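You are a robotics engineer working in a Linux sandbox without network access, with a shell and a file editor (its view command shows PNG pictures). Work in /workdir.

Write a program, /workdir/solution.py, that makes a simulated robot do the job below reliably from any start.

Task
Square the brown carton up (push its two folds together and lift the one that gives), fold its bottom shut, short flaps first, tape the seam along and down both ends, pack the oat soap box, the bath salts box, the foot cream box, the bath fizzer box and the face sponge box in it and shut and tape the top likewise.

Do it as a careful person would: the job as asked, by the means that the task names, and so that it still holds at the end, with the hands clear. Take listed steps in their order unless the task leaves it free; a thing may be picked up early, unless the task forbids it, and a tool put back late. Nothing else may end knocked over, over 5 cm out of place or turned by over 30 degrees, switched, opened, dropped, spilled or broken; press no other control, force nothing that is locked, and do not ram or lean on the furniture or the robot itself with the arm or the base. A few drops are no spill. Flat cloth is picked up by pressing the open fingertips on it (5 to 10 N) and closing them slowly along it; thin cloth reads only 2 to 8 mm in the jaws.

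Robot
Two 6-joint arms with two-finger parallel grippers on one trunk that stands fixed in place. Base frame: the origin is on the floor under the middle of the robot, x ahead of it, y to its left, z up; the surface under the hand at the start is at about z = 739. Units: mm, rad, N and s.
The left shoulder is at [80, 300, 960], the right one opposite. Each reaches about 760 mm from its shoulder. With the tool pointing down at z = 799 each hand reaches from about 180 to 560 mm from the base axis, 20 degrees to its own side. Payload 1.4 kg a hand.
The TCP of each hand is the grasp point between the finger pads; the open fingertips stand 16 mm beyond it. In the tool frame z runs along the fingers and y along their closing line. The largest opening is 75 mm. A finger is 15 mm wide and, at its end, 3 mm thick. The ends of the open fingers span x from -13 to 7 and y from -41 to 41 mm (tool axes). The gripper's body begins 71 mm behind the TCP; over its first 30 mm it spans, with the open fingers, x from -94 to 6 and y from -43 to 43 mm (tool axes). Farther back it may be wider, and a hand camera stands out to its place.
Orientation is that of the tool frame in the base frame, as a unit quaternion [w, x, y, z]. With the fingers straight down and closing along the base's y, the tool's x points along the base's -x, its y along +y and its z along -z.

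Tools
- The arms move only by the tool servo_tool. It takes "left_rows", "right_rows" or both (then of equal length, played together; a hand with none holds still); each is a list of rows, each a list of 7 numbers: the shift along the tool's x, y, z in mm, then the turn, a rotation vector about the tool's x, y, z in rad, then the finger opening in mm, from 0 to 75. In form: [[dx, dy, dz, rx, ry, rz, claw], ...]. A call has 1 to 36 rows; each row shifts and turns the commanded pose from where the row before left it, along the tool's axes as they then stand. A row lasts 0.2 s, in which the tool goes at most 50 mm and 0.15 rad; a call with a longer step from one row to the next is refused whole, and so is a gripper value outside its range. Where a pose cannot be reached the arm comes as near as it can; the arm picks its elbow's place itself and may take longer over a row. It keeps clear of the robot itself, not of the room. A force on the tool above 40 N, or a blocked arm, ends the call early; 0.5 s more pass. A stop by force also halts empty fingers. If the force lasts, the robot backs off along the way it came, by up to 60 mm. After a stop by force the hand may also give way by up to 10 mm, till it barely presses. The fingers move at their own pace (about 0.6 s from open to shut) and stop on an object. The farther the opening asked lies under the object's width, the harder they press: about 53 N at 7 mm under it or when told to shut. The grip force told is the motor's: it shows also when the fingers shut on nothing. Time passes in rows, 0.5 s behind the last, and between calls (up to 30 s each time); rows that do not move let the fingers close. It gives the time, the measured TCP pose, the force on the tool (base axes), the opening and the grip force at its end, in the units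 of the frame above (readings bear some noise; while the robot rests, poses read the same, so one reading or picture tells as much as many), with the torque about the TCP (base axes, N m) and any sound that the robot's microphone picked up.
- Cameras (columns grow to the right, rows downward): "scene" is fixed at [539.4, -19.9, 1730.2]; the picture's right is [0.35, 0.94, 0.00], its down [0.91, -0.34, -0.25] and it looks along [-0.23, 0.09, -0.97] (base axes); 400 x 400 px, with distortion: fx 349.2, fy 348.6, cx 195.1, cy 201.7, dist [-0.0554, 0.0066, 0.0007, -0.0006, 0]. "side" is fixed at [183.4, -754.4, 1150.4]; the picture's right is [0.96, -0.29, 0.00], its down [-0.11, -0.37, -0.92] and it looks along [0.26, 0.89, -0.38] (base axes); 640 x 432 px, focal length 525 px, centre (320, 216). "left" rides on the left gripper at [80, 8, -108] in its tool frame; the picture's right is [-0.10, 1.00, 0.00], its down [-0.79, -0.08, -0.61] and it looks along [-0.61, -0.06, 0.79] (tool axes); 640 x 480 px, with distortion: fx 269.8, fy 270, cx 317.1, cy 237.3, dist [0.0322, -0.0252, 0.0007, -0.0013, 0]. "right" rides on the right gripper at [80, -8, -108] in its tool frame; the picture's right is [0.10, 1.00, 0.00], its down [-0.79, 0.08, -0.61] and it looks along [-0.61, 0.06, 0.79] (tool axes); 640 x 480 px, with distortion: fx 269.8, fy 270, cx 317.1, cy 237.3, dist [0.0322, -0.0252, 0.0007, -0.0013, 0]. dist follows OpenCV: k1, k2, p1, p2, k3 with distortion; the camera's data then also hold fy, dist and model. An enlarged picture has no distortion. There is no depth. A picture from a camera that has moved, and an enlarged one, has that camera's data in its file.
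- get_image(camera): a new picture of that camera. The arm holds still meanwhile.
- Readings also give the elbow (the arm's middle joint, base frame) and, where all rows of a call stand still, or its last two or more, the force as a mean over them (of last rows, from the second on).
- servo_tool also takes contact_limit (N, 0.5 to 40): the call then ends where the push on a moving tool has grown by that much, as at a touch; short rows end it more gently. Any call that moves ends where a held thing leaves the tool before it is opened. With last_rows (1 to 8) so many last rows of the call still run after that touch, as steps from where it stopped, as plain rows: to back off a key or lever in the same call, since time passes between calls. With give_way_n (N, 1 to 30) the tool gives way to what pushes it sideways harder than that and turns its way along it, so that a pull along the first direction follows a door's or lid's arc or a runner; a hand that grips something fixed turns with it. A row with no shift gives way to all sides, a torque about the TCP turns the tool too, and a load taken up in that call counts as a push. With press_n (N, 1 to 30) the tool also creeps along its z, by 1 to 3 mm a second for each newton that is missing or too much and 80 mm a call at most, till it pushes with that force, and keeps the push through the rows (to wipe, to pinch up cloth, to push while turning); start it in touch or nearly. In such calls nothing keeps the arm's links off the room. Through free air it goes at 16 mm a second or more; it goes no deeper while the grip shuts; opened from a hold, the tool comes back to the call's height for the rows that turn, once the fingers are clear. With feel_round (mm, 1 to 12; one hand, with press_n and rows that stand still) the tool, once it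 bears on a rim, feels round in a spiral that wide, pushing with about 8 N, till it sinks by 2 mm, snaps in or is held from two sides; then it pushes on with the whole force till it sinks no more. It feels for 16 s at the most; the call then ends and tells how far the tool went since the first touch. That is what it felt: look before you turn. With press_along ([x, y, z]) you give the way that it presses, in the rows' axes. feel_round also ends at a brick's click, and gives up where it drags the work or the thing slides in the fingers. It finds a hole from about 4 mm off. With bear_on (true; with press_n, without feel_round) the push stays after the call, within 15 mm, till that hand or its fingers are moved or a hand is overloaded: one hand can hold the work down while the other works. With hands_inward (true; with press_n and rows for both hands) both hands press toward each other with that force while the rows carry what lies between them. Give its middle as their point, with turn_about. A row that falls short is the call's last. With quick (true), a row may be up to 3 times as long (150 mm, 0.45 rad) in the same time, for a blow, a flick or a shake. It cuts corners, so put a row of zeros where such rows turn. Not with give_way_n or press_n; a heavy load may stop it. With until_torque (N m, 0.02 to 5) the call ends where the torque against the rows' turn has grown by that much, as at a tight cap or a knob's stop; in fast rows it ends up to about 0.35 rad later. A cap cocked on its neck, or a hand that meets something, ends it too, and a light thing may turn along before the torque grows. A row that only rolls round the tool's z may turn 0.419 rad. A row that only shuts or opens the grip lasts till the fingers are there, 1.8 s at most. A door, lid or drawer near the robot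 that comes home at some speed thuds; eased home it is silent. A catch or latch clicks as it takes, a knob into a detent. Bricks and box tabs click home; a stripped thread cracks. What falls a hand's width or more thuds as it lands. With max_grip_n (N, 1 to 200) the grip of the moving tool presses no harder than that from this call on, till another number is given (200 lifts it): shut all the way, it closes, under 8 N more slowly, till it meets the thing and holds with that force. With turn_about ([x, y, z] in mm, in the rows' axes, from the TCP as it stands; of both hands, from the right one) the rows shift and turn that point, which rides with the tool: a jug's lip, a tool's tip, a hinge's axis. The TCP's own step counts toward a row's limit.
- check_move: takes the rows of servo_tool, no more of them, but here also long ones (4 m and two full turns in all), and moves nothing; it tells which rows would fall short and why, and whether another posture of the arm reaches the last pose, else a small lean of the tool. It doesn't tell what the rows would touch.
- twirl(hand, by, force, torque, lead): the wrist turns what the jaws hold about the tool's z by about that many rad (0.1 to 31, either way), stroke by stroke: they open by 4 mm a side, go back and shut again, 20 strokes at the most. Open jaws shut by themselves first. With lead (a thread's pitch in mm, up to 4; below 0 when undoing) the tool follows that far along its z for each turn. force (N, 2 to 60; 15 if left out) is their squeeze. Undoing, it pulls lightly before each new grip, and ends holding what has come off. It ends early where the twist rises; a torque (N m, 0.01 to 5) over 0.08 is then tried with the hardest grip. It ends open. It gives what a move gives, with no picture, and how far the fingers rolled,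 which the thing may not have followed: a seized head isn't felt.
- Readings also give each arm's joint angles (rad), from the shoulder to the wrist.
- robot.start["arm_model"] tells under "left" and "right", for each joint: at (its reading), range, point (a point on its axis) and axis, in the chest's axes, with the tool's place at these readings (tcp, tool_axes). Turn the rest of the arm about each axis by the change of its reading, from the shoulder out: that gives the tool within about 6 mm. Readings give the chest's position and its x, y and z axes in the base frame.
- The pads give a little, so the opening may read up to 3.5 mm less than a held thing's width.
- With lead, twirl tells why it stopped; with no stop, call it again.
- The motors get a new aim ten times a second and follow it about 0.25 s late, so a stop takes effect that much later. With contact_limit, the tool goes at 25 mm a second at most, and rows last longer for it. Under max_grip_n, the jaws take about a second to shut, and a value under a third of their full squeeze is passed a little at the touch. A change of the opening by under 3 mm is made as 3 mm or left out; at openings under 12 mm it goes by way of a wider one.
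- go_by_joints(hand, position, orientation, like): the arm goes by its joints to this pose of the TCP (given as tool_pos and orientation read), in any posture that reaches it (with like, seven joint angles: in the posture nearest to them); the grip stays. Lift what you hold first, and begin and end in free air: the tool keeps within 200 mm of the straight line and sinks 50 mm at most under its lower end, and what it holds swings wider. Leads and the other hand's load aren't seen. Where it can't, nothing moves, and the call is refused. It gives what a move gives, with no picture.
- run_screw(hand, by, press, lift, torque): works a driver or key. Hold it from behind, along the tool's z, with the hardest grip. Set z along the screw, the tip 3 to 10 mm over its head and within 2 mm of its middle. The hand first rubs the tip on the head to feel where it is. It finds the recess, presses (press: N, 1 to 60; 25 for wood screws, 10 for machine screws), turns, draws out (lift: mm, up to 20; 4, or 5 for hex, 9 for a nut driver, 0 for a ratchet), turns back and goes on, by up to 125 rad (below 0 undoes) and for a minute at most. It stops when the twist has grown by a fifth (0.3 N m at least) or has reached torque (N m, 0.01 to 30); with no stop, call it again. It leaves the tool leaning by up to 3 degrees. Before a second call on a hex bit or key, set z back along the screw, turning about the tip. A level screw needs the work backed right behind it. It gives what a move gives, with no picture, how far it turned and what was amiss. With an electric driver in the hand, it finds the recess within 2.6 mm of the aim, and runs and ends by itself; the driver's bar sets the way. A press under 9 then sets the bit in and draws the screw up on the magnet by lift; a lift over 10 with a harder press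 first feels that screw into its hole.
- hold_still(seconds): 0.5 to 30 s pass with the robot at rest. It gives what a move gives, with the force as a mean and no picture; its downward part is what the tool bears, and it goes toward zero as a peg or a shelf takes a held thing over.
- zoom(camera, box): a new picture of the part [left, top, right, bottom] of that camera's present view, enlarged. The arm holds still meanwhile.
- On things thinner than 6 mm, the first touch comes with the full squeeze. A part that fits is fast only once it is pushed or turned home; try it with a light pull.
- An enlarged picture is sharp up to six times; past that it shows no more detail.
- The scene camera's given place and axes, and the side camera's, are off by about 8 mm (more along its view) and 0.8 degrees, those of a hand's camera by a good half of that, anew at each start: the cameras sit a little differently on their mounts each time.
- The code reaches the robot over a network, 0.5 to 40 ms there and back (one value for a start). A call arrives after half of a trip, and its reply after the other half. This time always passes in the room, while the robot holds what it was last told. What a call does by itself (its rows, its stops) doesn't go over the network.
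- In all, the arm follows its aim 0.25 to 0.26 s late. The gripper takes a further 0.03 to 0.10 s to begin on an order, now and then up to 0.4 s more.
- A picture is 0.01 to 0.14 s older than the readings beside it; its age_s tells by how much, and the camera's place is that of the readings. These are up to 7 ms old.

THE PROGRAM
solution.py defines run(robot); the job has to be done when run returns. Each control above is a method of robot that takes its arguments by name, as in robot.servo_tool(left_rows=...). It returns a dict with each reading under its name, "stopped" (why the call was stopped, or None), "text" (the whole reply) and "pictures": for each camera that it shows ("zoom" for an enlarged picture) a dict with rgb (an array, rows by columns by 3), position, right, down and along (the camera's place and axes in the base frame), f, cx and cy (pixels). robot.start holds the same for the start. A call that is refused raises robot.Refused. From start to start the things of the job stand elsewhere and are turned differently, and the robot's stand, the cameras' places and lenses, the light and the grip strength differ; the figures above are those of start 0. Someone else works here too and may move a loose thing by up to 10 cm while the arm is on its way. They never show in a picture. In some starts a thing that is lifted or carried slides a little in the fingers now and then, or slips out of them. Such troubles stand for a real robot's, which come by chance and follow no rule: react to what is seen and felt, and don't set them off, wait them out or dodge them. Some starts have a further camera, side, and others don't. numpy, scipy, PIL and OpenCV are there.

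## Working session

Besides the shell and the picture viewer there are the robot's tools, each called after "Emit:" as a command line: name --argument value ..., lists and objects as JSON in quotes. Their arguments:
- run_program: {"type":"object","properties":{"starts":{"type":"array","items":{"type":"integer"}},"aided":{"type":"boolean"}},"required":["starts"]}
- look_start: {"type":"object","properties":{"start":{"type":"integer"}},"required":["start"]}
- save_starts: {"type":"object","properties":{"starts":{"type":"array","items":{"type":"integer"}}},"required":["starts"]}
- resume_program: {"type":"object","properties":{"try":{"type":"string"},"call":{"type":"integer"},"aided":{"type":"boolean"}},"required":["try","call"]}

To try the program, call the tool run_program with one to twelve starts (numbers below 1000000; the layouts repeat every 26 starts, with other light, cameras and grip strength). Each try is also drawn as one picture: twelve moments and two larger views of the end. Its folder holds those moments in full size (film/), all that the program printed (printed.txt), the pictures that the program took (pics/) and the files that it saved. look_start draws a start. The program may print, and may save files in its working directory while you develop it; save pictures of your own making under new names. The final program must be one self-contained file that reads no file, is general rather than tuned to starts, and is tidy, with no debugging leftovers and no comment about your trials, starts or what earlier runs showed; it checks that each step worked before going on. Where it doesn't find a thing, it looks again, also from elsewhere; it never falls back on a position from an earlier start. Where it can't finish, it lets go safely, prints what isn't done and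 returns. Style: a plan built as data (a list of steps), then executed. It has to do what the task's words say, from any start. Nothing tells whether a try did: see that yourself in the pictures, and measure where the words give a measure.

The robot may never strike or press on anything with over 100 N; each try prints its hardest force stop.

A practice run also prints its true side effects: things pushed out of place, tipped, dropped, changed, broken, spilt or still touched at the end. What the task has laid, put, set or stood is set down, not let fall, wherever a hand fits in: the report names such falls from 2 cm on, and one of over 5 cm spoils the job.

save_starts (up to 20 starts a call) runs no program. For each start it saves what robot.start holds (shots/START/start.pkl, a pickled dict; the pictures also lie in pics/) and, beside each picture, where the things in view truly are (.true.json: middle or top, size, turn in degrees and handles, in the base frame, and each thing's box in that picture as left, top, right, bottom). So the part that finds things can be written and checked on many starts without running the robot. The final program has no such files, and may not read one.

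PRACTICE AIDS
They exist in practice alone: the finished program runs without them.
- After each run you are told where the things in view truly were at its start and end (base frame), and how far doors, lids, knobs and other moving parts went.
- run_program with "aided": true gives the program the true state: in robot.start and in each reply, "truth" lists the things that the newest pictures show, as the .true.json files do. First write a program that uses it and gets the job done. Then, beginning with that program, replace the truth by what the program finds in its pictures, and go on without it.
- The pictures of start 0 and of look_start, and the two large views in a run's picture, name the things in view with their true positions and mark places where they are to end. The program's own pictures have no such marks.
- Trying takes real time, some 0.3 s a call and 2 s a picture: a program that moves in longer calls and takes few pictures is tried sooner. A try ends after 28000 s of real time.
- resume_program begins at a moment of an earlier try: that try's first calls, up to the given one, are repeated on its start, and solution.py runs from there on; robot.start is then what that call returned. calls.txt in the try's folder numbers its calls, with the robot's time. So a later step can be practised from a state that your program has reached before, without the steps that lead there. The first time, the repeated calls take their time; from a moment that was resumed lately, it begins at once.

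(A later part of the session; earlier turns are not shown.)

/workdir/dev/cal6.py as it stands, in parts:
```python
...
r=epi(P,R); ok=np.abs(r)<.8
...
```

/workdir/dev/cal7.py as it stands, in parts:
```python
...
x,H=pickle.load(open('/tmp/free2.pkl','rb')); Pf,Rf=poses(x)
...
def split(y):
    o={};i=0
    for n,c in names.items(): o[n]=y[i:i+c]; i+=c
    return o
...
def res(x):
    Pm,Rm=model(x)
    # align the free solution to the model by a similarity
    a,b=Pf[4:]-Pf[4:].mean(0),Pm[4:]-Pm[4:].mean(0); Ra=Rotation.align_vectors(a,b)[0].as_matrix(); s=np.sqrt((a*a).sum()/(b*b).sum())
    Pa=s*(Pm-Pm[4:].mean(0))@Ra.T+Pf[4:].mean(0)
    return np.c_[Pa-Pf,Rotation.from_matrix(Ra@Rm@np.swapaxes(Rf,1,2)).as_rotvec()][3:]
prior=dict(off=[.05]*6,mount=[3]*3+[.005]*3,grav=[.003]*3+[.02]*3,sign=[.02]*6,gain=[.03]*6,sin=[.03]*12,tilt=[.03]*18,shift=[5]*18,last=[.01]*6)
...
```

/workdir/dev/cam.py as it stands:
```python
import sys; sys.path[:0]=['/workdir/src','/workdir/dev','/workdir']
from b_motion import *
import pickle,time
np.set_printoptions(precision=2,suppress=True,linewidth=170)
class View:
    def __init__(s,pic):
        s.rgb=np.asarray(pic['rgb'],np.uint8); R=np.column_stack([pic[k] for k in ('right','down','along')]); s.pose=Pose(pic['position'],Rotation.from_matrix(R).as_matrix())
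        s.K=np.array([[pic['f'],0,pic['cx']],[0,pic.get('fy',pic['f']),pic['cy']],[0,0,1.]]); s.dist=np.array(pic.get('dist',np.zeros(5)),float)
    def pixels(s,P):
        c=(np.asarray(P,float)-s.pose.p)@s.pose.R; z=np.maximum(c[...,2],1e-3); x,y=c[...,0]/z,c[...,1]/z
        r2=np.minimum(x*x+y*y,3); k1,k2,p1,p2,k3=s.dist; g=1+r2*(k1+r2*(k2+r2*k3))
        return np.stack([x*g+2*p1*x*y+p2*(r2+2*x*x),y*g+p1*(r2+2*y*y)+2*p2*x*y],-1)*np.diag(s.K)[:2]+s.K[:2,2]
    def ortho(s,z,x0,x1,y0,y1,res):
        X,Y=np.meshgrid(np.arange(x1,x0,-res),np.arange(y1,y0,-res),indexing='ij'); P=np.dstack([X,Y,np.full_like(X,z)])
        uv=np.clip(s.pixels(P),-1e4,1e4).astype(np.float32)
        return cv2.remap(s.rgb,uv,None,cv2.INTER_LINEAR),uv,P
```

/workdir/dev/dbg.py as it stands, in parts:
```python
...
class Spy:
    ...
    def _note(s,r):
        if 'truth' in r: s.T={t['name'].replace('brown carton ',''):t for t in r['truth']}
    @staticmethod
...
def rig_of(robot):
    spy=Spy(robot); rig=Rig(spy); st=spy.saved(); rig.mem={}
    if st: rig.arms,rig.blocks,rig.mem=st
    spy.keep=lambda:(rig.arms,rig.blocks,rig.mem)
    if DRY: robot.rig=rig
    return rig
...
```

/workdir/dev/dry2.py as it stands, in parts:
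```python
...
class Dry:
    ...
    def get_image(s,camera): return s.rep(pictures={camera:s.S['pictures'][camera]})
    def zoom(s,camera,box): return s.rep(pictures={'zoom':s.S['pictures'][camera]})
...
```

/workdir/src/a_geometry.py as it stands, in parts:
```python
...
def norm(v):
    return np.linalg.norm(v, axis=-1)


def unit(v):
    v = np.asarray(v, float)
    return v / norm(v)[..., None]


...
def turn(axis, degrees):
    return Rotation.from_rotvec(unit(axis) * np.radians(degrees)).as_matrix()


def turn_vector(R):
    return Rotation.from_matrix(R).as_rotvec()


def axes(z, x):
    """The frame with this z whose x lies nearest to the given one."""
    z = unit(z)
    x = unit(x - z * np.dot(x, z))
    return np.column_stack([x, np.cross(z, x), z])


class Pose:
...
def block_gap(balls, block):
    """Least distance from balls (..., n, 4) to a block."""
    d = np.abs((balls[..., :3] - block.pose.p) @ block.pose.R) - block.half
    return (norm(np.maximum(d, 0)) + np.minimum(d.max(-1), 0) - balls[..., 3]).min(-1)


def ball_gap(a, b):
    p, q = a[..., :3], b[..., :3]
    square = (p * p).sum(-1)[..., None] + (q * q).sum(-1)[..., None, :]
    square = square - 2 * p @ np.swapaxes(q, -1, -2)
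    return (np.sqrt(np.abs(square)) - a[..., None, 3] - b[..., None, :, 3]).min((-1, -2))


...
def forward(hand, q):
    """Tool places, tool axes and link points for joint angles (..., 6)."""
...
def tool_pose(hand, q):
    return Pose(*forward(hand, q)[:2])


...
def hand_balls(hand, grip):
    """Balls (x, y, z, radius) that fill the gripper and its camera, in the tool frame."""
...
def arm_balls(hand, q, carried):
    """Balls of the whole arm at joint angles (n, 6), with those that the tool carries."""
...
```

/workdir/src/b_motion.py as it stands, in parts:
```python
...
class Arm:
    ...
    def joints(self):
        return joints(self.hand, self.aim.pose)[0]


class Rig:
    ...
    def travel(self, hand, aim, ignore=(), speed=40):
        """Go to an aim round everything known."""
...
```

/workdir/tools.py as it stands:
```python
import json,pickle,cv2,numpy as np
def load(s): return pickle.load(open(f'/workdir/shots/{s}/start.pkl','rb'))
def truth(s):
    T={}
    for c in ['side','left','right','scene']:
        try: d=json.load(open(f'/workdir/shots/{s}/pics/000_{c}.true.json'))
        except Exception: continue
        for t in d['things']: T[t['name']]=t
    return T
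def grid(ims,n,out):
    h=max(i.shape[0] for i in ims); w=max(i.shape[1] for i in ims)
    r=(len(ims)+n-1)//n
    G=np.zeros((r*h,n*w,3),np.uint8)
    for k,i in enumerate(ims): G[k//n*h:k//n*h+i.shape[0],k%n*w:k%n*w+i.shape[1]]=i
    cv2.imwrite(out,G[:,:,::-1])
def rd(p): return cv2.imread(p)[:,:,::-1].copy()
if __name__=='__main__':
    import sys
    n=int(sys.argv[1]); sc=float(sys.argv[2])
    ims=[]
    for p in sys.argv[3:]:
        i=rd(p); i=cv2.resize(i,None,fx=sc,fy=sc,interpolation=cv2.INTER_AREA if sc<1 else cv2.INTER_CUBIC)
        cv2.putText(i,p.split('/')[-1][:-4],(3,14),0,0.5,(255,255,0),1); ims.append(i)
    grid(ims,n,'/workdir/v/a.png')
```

```bash
cd /workdir/dev && cat > cal8.py <<'EOF'
from cal7 import *
for use in sys.argv[1:]:
    use=['off','mount']+use.split('+')
    sig=np.r_[[5]*3+[.008]*3,np.tile(np.concatenate([np.array(prior[n])*(n in use) for n in names]),2)]; on=sig>0
    def full(z): x=np.zeros(len(sig)); x[on]=z*sig[on]; return x
    z=optimize.least_squares(lambda z:np.r_[(res(full(z))*(1,1,1,300,300,300)).ravel(),z],np.zeros(on.sum()),max_nfev=12,loss='soft_l1').x; x=full(z); r=res(x)
    print(use,'rms mm',np.median(norm(r[1:,:3]).reshape(2,-1),1),'deg',np.degrees(np.median(norm(r[1:,3:]).reshape(2,-1),1)),'scene',x[:3].round(),np.degrees(x[3:6]))
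    for y in x[6:].reshape(2,-1): print('   ',*[(n,(v if n=='shift' else np.r_[v[:3],np.degrees(v[3:])] if n=='mount' else np.degrees(v)).round(1).tolist()) for n,v in split(y).items() if n in use])
    if 'v' in use:
        for k in range(4,36): print(D[k]['kind'][0],Q[k],tool_pose(D[k]['kind'],Q[k]).p.round(),r[k-3,:3].round(1),np.degrees(r[k-3,3:]).round(1),(vi==k).sum())
EOF
time python3 cal8.py v grav+tilt+shift+sign
```

```text
4511 0.9875283446712018 0.1790018532825474
['off', 'mount', 'v'] rms mm [2.08 2.63] deg [0.38 0.36] scene [ 4. -4. -4.] [ 0.08  0.18 -0.18]
    ('off', [2.1, 0.8, -1.7, 0.6, 1.2, -2.7]) ('mount', [1.9, -2.1, -3.1, -0.2, -0.0, -0.0])
    ('off', [-1.8, 0.9, -1.4, 6.3, 0.4, 5.0]) ('mount', [3.6, 1.4, -1.7, 0.2, 0.1, 0.0])
l [ 0.1   0.73  1.22  1.4   1.31 -0.78] [422. 252. 890.] [-1.  -0.2  0.9] [ 0.2  0.3 -0. ] 118
l [ 0.02  0.55  1.36  1.08  1.47 -1.75] [514. 315. 919.] [-0.3  2.   0.8] [ 0.2 -0.3  0.1] 170
l [-0.32  0.26  1.9   0.9   1.29 -0.67] [361. 379. 885.] [0.  1.5 0.2] [ 0.4 -0.1  0.1] 266
l [ 1.29 -0.5   2.25  1.07  2.29 -0.79] [ 237.  171. 1030.] [-0.   1.  -0.6] [-0.3  0.2  0.1] 382
l [0.02 0.06 2.11 0.5  0.6  1.68] [ 392.  131. 1018.] [1.3 1.6 0.1] [-0.  -0.2  0.1] 271
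l [0.66 0.42 1.53 1.07 1.46 0.48] [324.  44. 924.] [-0.8 -0.6  1.3] [-0.4 -0.  -0.2] 381
l [ 1.17  0.38  1.94  1.17  2.82 -1.73] [342.  78. 999.] [-0.4 -3.3  1.3] [ 0.   0.3 -0.1] 541
l [-0.14 -0.48  2.2   0.75  1.81 -1.66] [ 339.  421. 1043.] [-2.4 -0.5  1. ] [ 0.5 -0.1  0.3] 390
l [ 1.32  1.01  1.03  1.32  2.57 -0.42] [307. -68. 905.] [-0.8 -1.1  3.9] [-0.3  0.3 -0.1] 232
l [ 1.43 -1.26  2.69  0.91  2.57 -1.74] [ 236.  225. 1051.] [-0.   0.9 -1.8] [0.4 1.  0.6] 708
l [ 0.73  0.35  2.14  0.69  2.54 -1.44] [388. 222. 916.] [ 1.3 -3.2 -0.5] [0.  0.  0.2] 342
l [0.69 0.18 1.45 1.37 1.63 1.83] [ 317.   45. 1026.] [-0.   0.5  1.2] [-0.3  0.   0.1] 318
l [-0.75 -1.01  2.87  0.73  0.46  1.91] [ 261.  258. 1002.] [-0.1  1.5 -0.5] [ 0.1  0.5 -0. ] 722
l [-0.24 -0.74  2.66  0.59  0.82  0.36] [254. 220. 954.] [-0.9  0.2 -0.6] [ 0.3 -0.1 -0.2] 354
l [-0.08 -1.11  3.06  0.    0.74  1.43] [246. 163. 980.] [-1.9 -0.4 -1.8] [ 0.3  0.4 -0.1] 352
l [ 0.01 -1.23  3.06  0.09  0.87  1.58] [244. 157. 984.] [-2.3  0.  -1.3] [ 0.2  0.4 -0.1] 381
r [ 0.79 -0.8   2.28  1.13  1.5   1.34] [ 149. -134. 1016.] [-1.1  0.2 -0.5] [-0.3 -0.2  0. ] 452
r [-0.64  0.4   1.97  1.07  0.3   1.35] [ 405. -343.  991.] [-2.3  0.1  0.4] [ 0.3  0.2 -0. ] 459
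r [ 0.99 -1.12  2.4   1.11  1.72  1.81] [ 140. -143. 1032.] [ 9.7 -2.  -4.1] [-0.9 -0.4 -0.8] 419
r [-0.17 -0.21  2.54  0.68  0.43  0.68] [ 252. -168.  972.] [-1.3  1.6  0.1] [ 0.1  0.  -0.2] 535
r [-0.5  -0.07  2.7   0.22  0.28  1.16] [ 301. -238.  957.] [-0.7  0.2 -1. ] [0. 0. 0.] 490
r [ 0.36  0.54  1.5   1.04  2.29 -0.84] [ 465. -291.  948.] [-1.3  0.5  1.2] [-0.   0.   0.3] 639
r [-0.84 -0.17  2.12  1.38  1.19 -0.9 ] [ 184. -392.  953.] [-4.3 -0.3 -0.5] [ 0.5  0.  -0.1] 447
r [0.04 0.7  1.67 0.61 0.22 1.1 ] [ 450. -115.  952.] [-1.8  2.8 -0.7] [ 0.2 -0.2 -0. ] 561
r [ 1.46 -0.65  2.78  0.54  2.89 -1.68] [ 246. -184. 1029.] [13.5 -0.4  1.5] [ 0.1 -0.6 -1.1] 790
r [-0.02  0.91  0.92  1.32  1.08  1.77] [ 551. -194.  916.] [ 7.  -8.2 -0.9] [ 0.3  0.  -0.7] 38
r [ 0.82  0.52  1.59  0.75  1.94 -0.8 ] [413. -52. 895.] [-1.2  2.7  0.7] [ 0.4 -0.4  0.2] 275
r [ 0.02  0.63  1.48  1.17  1.41 -0.22] [ 400. -277.  866.] [-3.9 -1.1 -0.7] [ 0.3  0.2 -0. ] 611
r [-0.18  0.77  1.78  0.49  0.28  1.67] [ 487. -204.  903.] [-1.4  0.6 -0.7] [ 0.2 -0.2  0. ] 364
r [ 0.77  0.08  1.75  1.27  2.28 -0.62] [ 338. -207. 1033.] [-1.1  0.6  1.3] [ 0.  -0.   0.4] 690
r [ 0.38  0.59  1.35  0.94  2.08 -1.65] [ 541. -237.  954.] [-0.9  0.   0.1] [ 0.2 -0.1  0.1] 313
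r [ 0.48  0.1   1.88  0.88  1.76 -1.68] [ 418. -199.  964.] [-0.8  2.8 -0. ] [ 0.3 -0.1  0.3] 481
['off', 'mount', 'grav', 'tilt', 'shift', 'sign'] rms mm [0.88 3.49] deg [0.15 0.27] scene [ 0. -1. -1.] [-0.02  0.03 -0.04]
    ('off', [0.7, 0.7, -0.4, -0.3, 0.6, -1.9]) ('mount', [2.1, -1.9, -1.6, -0.1, 0.0, -0.0]) ('grav', [0.0, 0.0, -0.0, 0.2, 0.1, -0.0]) ('sign', [-0.0, 0.3, -0.1, 0.2, 0.3, -0.0]) ('tilt', [-0.6, -1.5, -0.3, 0.1, 0.2, -0.3, 0.1, -0.1, -0.1, -0.2, -0.1, -0.0, 0.2, -0.1, -0.1, 0.2, -0.0, -0.7]) ('shift', [-2.2, 2.2, 0.5, -1.1, -0.1, 0.5, 0.5, -0.1, -0.9, -0.6, -0.1, 0.1, -0.1, -0.1, -0.1, -0.1, 0.5, 0.3])
    ('off', [-0.5, 0.1, -0.3, 3.2, 0.3, 3.7]) ('mount', [2.1, 0.3, -0.2, 0.1, -0.0, -0.0]) ('grav', [0.0, -0.0, -0.0, -0.2, -0.1, 0.0]) ('sign', [-0.0, 0.2, -0.1, 0.2, -0.1, -0.1]) ('tilt', [-0.6, -0.4, -0.2, -0.2, 0.0, -0.2, 0.2, -0.1, -0.4, 0.1, 1.1, 0.2, -0.1, 1.2, 0.0, -0.1, 0.2, -1.3]) ('shift', [2.1, -1.1, 0.5, 0.7, 0.6, 0.5, 0.2, 0.6, -0.3, 0.8, 0.6, 2.3, 0.6, 0.6, 0.1, 0.6, 1.6, 1.0])
real	0m9.598s
user	0m10.794s
sys	0m0.080s
```

```bash
cd /workdir
cd dev && python3 - <<'EOF'
from cam import *
import tools
D=pickle.load(open('/workdir/runs/052_start10/views.pkl','rb'))[1:]
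x,(P,R)=pickle.load(open('/tmp/ba.pkl','rb'))
b=vec(680,330,830)
sc=[(unit(b-P[k])@R[k][:,2]-norm(b-P[k])/2000,k) for k in range(4,36)]
ks=[k for s,k in sorted(sc)[::-1][:4]]; print(ks)
tools.grid([D[k]['pic']['rgb'] for k in ks],2,'/workdir/v/a.png')
ims=[tools.load(s)['pictures']['scene']['rgb'] for s in range(26)]
tools.grid([cv2.resize(i,(280,280),interpolation=cv2.INTER_AREA) for i in ims],7,'/workdir/v/b.png')
EOF
```

```text
[6, 11, 17, 10]
```

View /workdir/v/a.png

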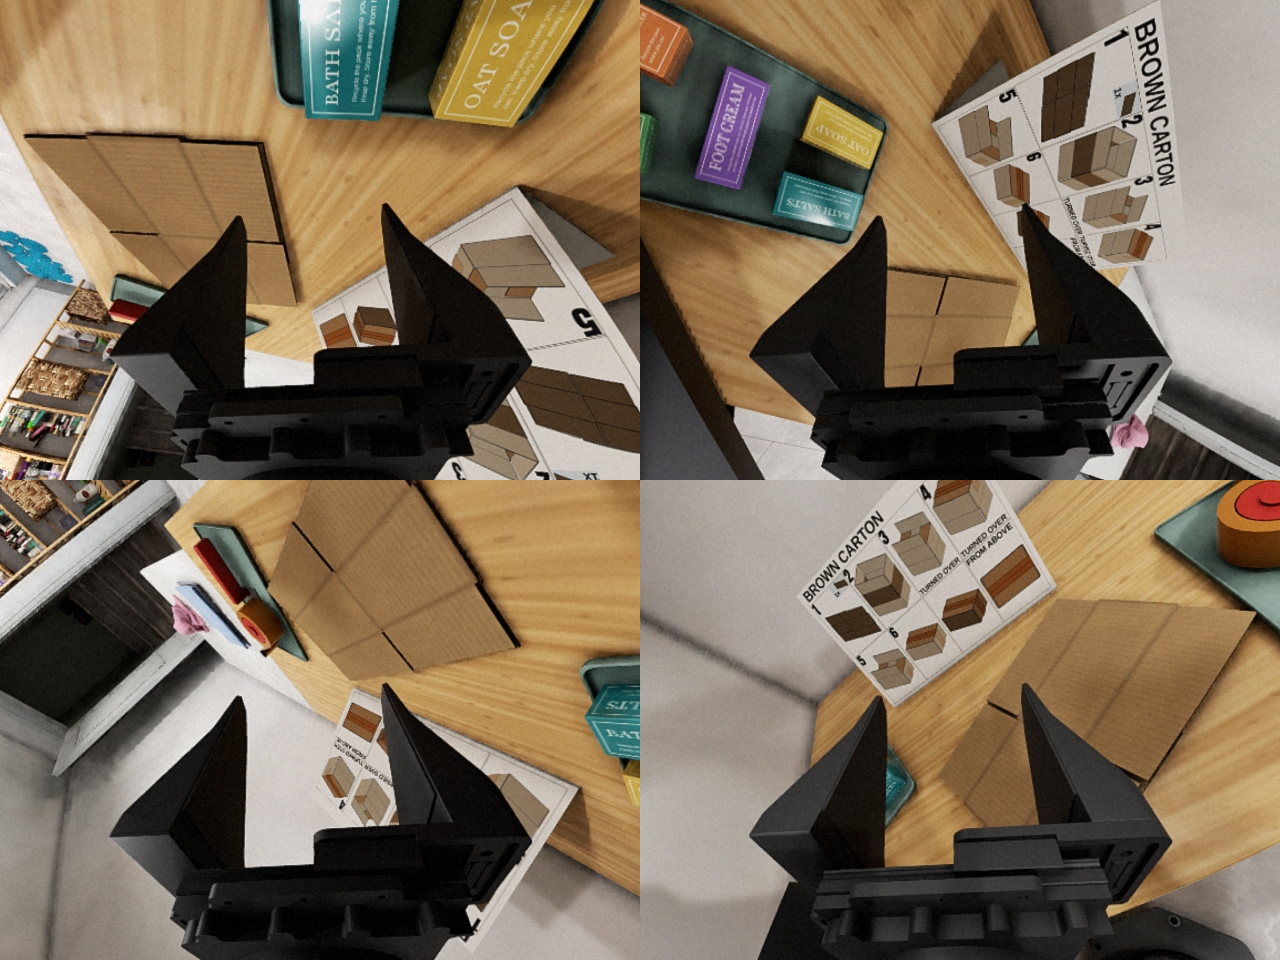

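View /workdir/v/b.png

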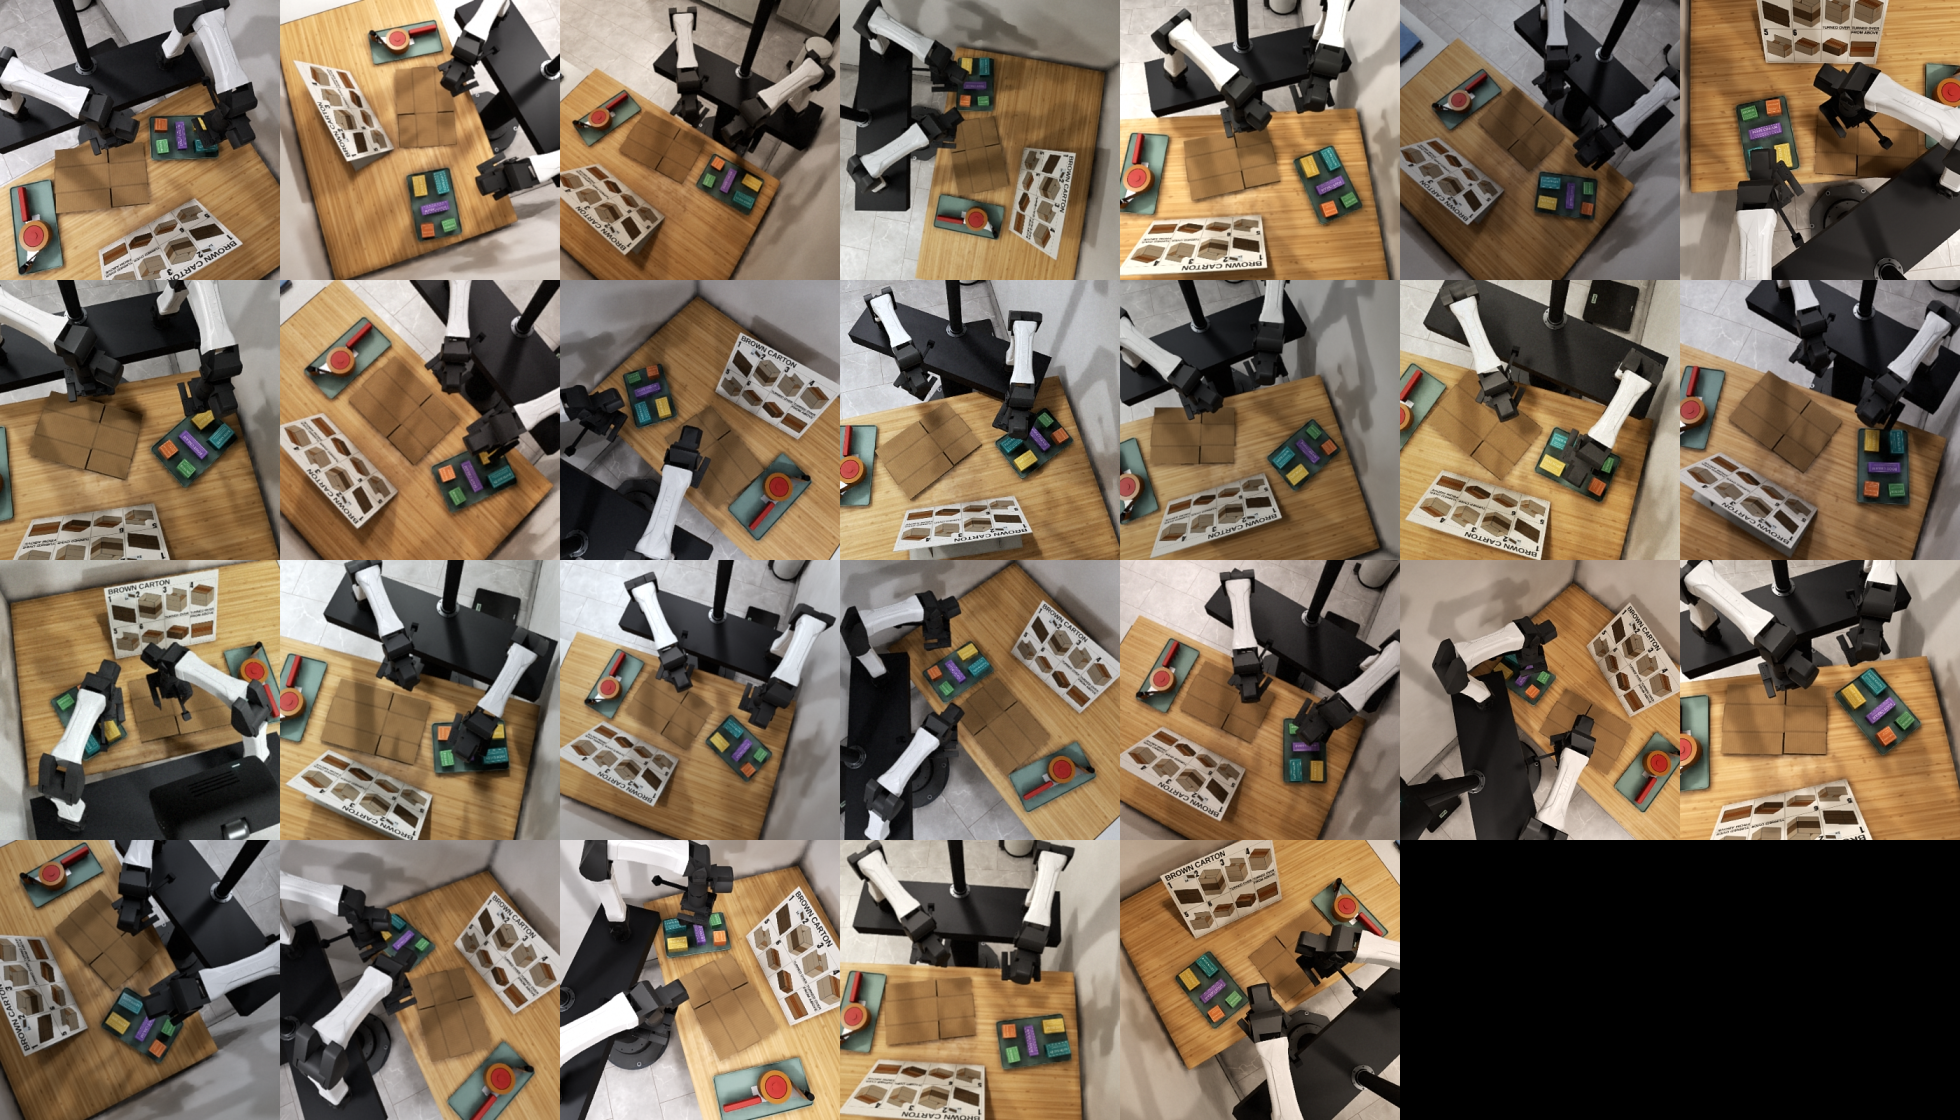

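```bash
cd /workdir/dev && cat > tab1.py <<'EOF'
from cam import *
import tools
sift=cv2.SIFT_create(contrastThreshold=.01)
O=[]
for s in range(26):
    S=tools.load(s); T=tools.truth(s); z=T['brown carton']['foot_top_z'][0]; v=View(S['pictures']['scene'])
    o,uv,P=v.ortho(z,-100,1200,-1000,1000,4.); o=o.copy()
    for y in (300,-300): cv2.circle(o,(int((1000-y)/4),int((1200-60)/4)),4,(255,0,0),-1)
    for x in range(200,1200,200):
        for y in range(-800,801,200): cv2.circle(o,(int((1000-y)/4),int((1200-x)/4)),1,(0,0,255),-1)
    cv2.putText(o,str(s),(5,20),0,.7,(255,255,0),2); O.append(o)
    if s==0: print(list(T))
tools.grid(O[:16],4,'/workdir/v/a.png'); tools.grid(O[16:],4,'/workdir/v/b.png')
EOF
python3 tab1.py
```

```text
['brown carton', 'oat soap box', 'brown carton inside', 'bath salts box', 'foot cream box', 'bath fizzer box', 'face sponge box', 'gift tray', 'brown carton left bottom flap', 'brown carton front bottom flap', 'brown carton back bottom flap', 'brown carton left wall', 'brown carton right bottom flap', 'brown carton back wall', 'brown carton right wall', 'brown carton left top flap']Traceback (most recent call last):
  File "/workdir/dev/tab1.py", line 6, in <module>
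    S=tools.load(s); T=tools.truth(s); z=T['brown carton']['foot_top_z'][0]; v=View(S['pictures']['scene'])
                                         ~^^^^^^^^^^^^^^^^
KeyError: 'brown carton'
```

View /workdir/v/a.png

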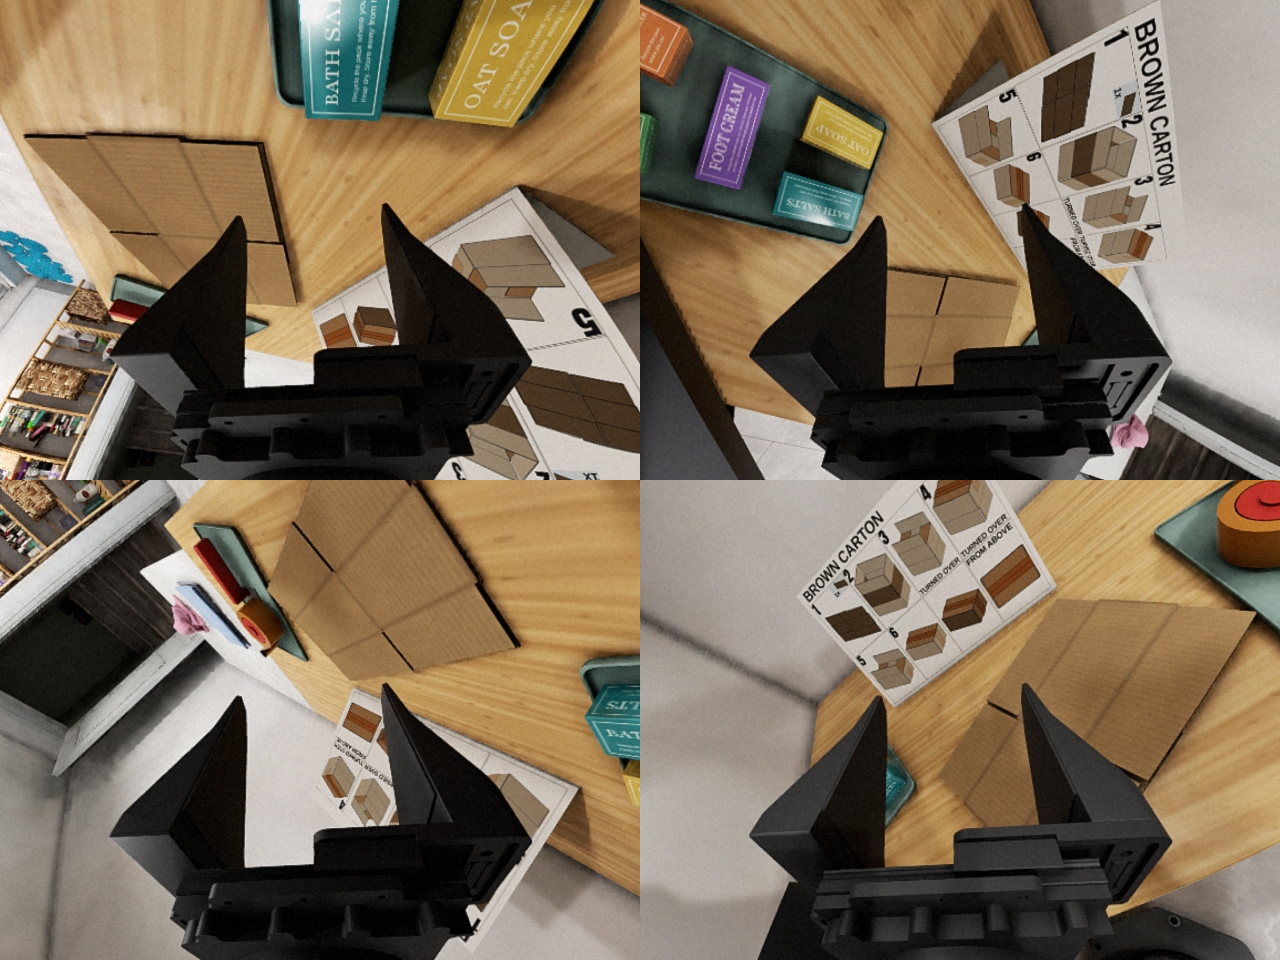

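```bash
cd /workdir/dev && sed -i "s/z=T\['brown carton'\]\['foot_top_z'\]\[0\]/z=min(t['foot_top_z'][0] for t in T.values() if 'foot_top_z' in t)/" tab1.py && python3 tab1.py >/dev/null && echo ok
```

```text
ok
```

View /workdir/v/a.png

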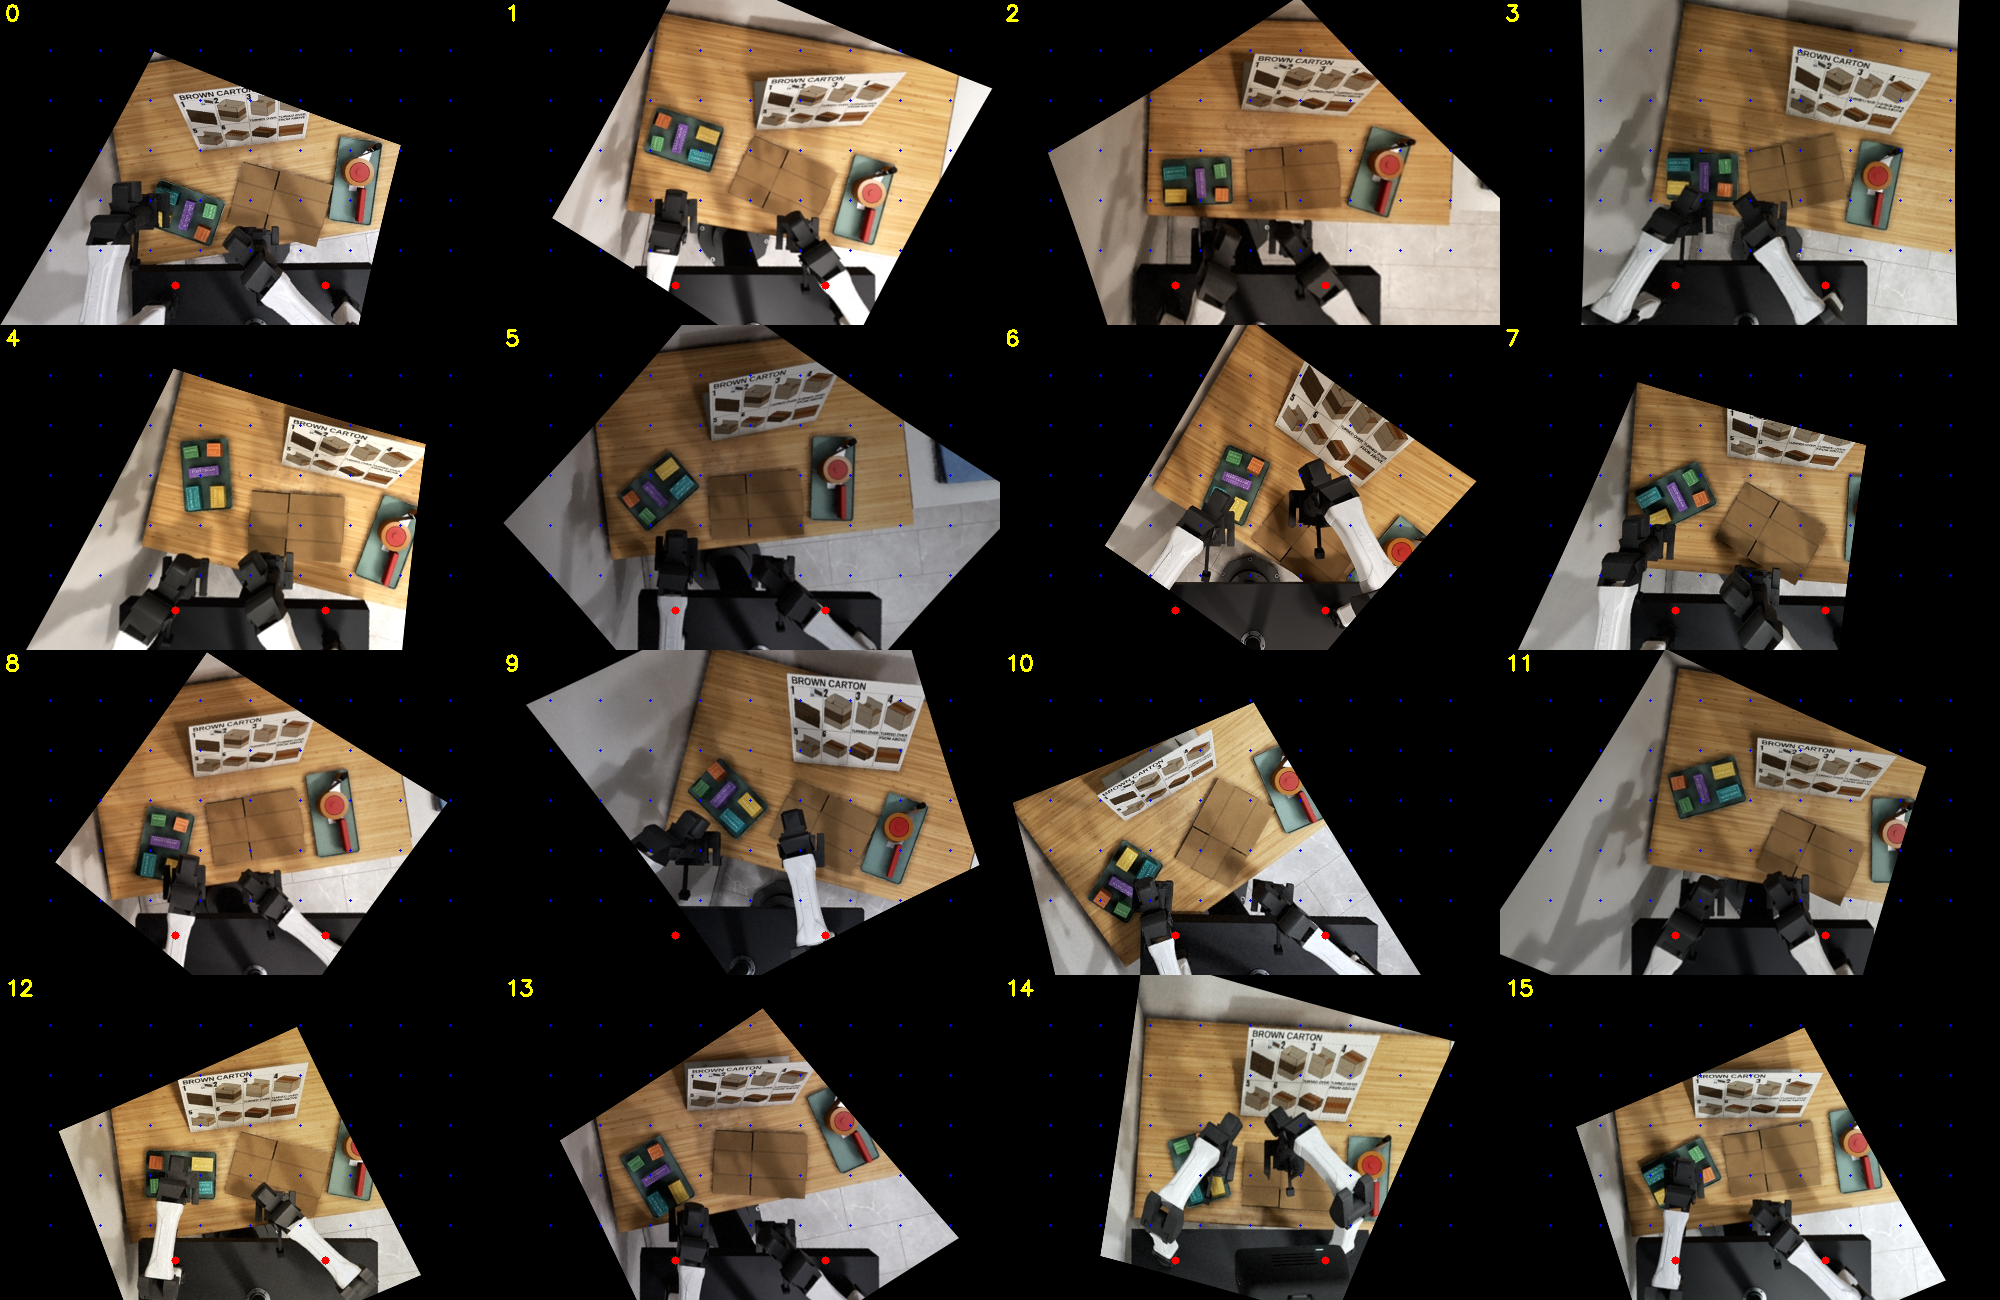

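```bash
cd /workdir/dev && cat > design.py <<'EOF'
from cam import *
rng=np.random.default_rng(0); h='left'
MOUNT=Pose((80,8,-108),axes(vec(-.61,-.06,.79),vec(-.1,1,0)))
q=rng.uniform(JOINT_LOW+.15,JOINT_HIGH-.15,(1500000,6)); q[:,0]=rng.uniform(-.3,1.5,len(q))
p,R,_=forward(h,q); eye=p+R@MOUNT.p; d=R@MOUNT.R[:,2]; d2=R@MOUNT.R@unit(vec(0,-.35,1))
hit=eye+d2*((740-eye[:,2])/d2[:,2])[:,None]
ok=(d2[:,2]<-.62)&(eye[:,2]>980)&(eye[:,2]<1130)&(hit[:,0]>420)&(hit[:,0]<620)&(hit[:,1]>-120)&(hit[:,1]<300)
q=q[ok]; hit=hit[ok]; B=arm_balls(h,q,hand_balls(h,0))
PARK=vec(0.1,-1.0,2.6,1.0,1.57,0); print('park',tool_pose(h,PARK).p,tool_pose(h,PARK).R[:,2])
PB=arm_balls('right',PARK[None],hand_balls('right',0)); print([block_gap(PB,b) for b in ROBOT_BLOCKS])
ok=((B[...,0]+B[...,3]).max(1)<530)&((B[...,1]+B[...,3]).max(1)<345)&((B[...,2]-B[...,3]).min(1)>880)&(ball_gap(B,PB)>50)
for b in ROBOT_BLOCKS: ok&=block_gap(B,b)>40
q=q[ok]; hit=hit[ok]; ok=np.array([joints(h,tool_pose(h,a))[1]>.1 and norm(joints(h,tool_pose(h,a))[0]-a)<.01 for a in q]); q=q[ok]; hit=hit[ok]; print(len(q))
def jac(a,M):
    T=tool_pose(h,a)@M; J=[]
    for e in np.eye(6):
        U=tool_pose(h,a+1e-5*e)@M; J.append(np.r_[U.p-T.p,turn_vector(U.R@T.R.T)]/1e-5)
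    return np.array(J).T,T
Info=[]
for a in q:
    J,T=jac(a,MOUNT); Z=np.zeros((3,3)); c=T.p-(450,0,740)
    A=np.c_[J,np.block([[T.R,Z],[Z,T.R]]),np.eye(6)[:,:3],np.r_[np.cross(UP,c),UP],np.r_[c,ZERO]]
    C=J@J.T*.004**2+np.diag([1,1,1,.003**2,.003**2,.002**2]); Info.append(A.T@np.linalg.solve(C,A))
Info=np.array(Info); prior=np.diag(1/np.array([.03]*3+[.07]*3+[2.5]*3+[.005]*3+[3,3,4,.006,.01])**2)
W=0
for _ in range(300):
    P=Pose((rng.uniform(330,550),rng.uniform(-120,400),rng.uniform(760,980)),Rotation.from_rotvec(rng.normal(0,.4,3)).as_matrix()@turn(UP,rng.uniform(-120,120))@axes(-UP,-EX)); a,m=joints(h,P)
    if m>0: J=jac(a,Pose(TIP))[0]*vec(1,1,1,100,100,100)[:,None]; W=W+J.T@J/150
def cost(I): return np.einsum('...ij,ij->...',np.linalg.inv(I)[...,:6,:6],W)**.5
for n in (5,7,9):
    S=list(rng.integers(len(q),size=n))
    for it in range(4*n):
        S.pop(0); S.append(int(cost(prior+Info[S].sum(0)+Info).argmin()))
    print(n,cost(prior+Info[S].sum(0)))
    if n==7:
        for k in S: print(q[k].round(2).tolist(),tool_pose(h,q[k]).p.round(),hit[k].round())
EOF
python3 design.py
```

```text
park [189.98 286.83 926.82] [ 0.51 -0.05 -0.86]
[array([25.63]), array([219.24])]
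1598
5 3.046178883783509
7 2.786216656613027
[0.24, 0.25, 1.26, 1.36, 1.21, -1.45] [ 430.  190. 1053.] [467. -38. 740.]
[-0.03, 0.13, 2.53, -0.35, 1.13, 1.62] [438. 200. 897.] [615. 134. 740.]
[-0.18, -1.35, 2.5, 1.23, 1.07, 1.61] [ 179.  201. 1029.] [474. 136. 740.]
[1.0, 0.56, 0.96, 1.33, 1.82, 1.69] [ 318. -101. 1020.] [479. -95. 740.]
[-0.01, 0.46, 1.95, 0.53, 0.68, 1.43] [430. 147. 912.] [475. -15. 740.]
[0.88, -0.09, 2.58, 0.1, 2.46, -1.19] [342. 201. 931.] [584. 225. 740.]
[0.79, 0.74, 0.82, 1.26, 1.97, -1.03] [ 474.   21. 1009.] [604. -13. 740.]
9 2.616926211810382
```

```bash
cd /workdir && cat > solution.py <<'EOF'
import sys; sys.path.insert(0,'/workdir/dev')
from acts import *
SURVEY=[(-0.18,-1.35,2.5,1.23,1.07,1.61),(-0.03,0.13,2.53,-0.35,1.13,1.62),(-0.01,0.46,1.95,0.53,0.68,1.43),(1.0,0.56,0.96,1.33,1.82,1.69),(0.79,0.74,0.82,1.26,1.97,-1.03),(0.88,-0.09,2.58,0.1,2.46,-1.19),(0.24,0.25,1.26,1.36,1.21,-1.45)]
PARK=(0.1,-1.0,2.3,1.2,1.57,0)
def run(robot):
    rig=rig_of(robot); D=[]
    rig.blocks={'low':Block(Pose((900,0,750)),vec(750,1200,80)),'far':Block(Pose((800,0,850)),vec(240,900,400)),'wall':Block(Pose((400,580,1000)),vec(900,200,900))}
    def keep(r,k): D.append(dict(kind=k,pic=list(r['pictures'].values())[0],truth=r.get('truth'),reading={a:b for a,b in rig.reading.items() if a not in('pictures','truth')}))
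    for h in ('right','left'): rig.travel(h,Aim(tool_pose(h,PARK),0))
    keep(rig.robot.get_image(camera='scene'),'scene')
    for x in (0,200):
        for y in (0,200): keep(rig.robot.zoom(camera='scene',box=[x,y,x+200,y+200]),'zoom')
    for h in SIDE:
        for q in SURVEY+[(-.6,-.5,1.7,1.3,1.57,0)]*(h=='right')+[PARK]:
            rig.travel(h,Aim(tool_pose(h,q),75)); keep(rig.robot.get_image(camera=h),h)
    pickle.dump(D,open('views.pkl','wb'))
EOF
for s in 0 3 6 14; do python3 dev/dry2.py $s; done
```

```text
dry ok: cpu 1.4 robot 64 s
dry ok: cpu 1.6 robot 66 s
dry ok: cpu 1.6 robot 66 s
dry ok: cpu 1.6 robot 66 s
```

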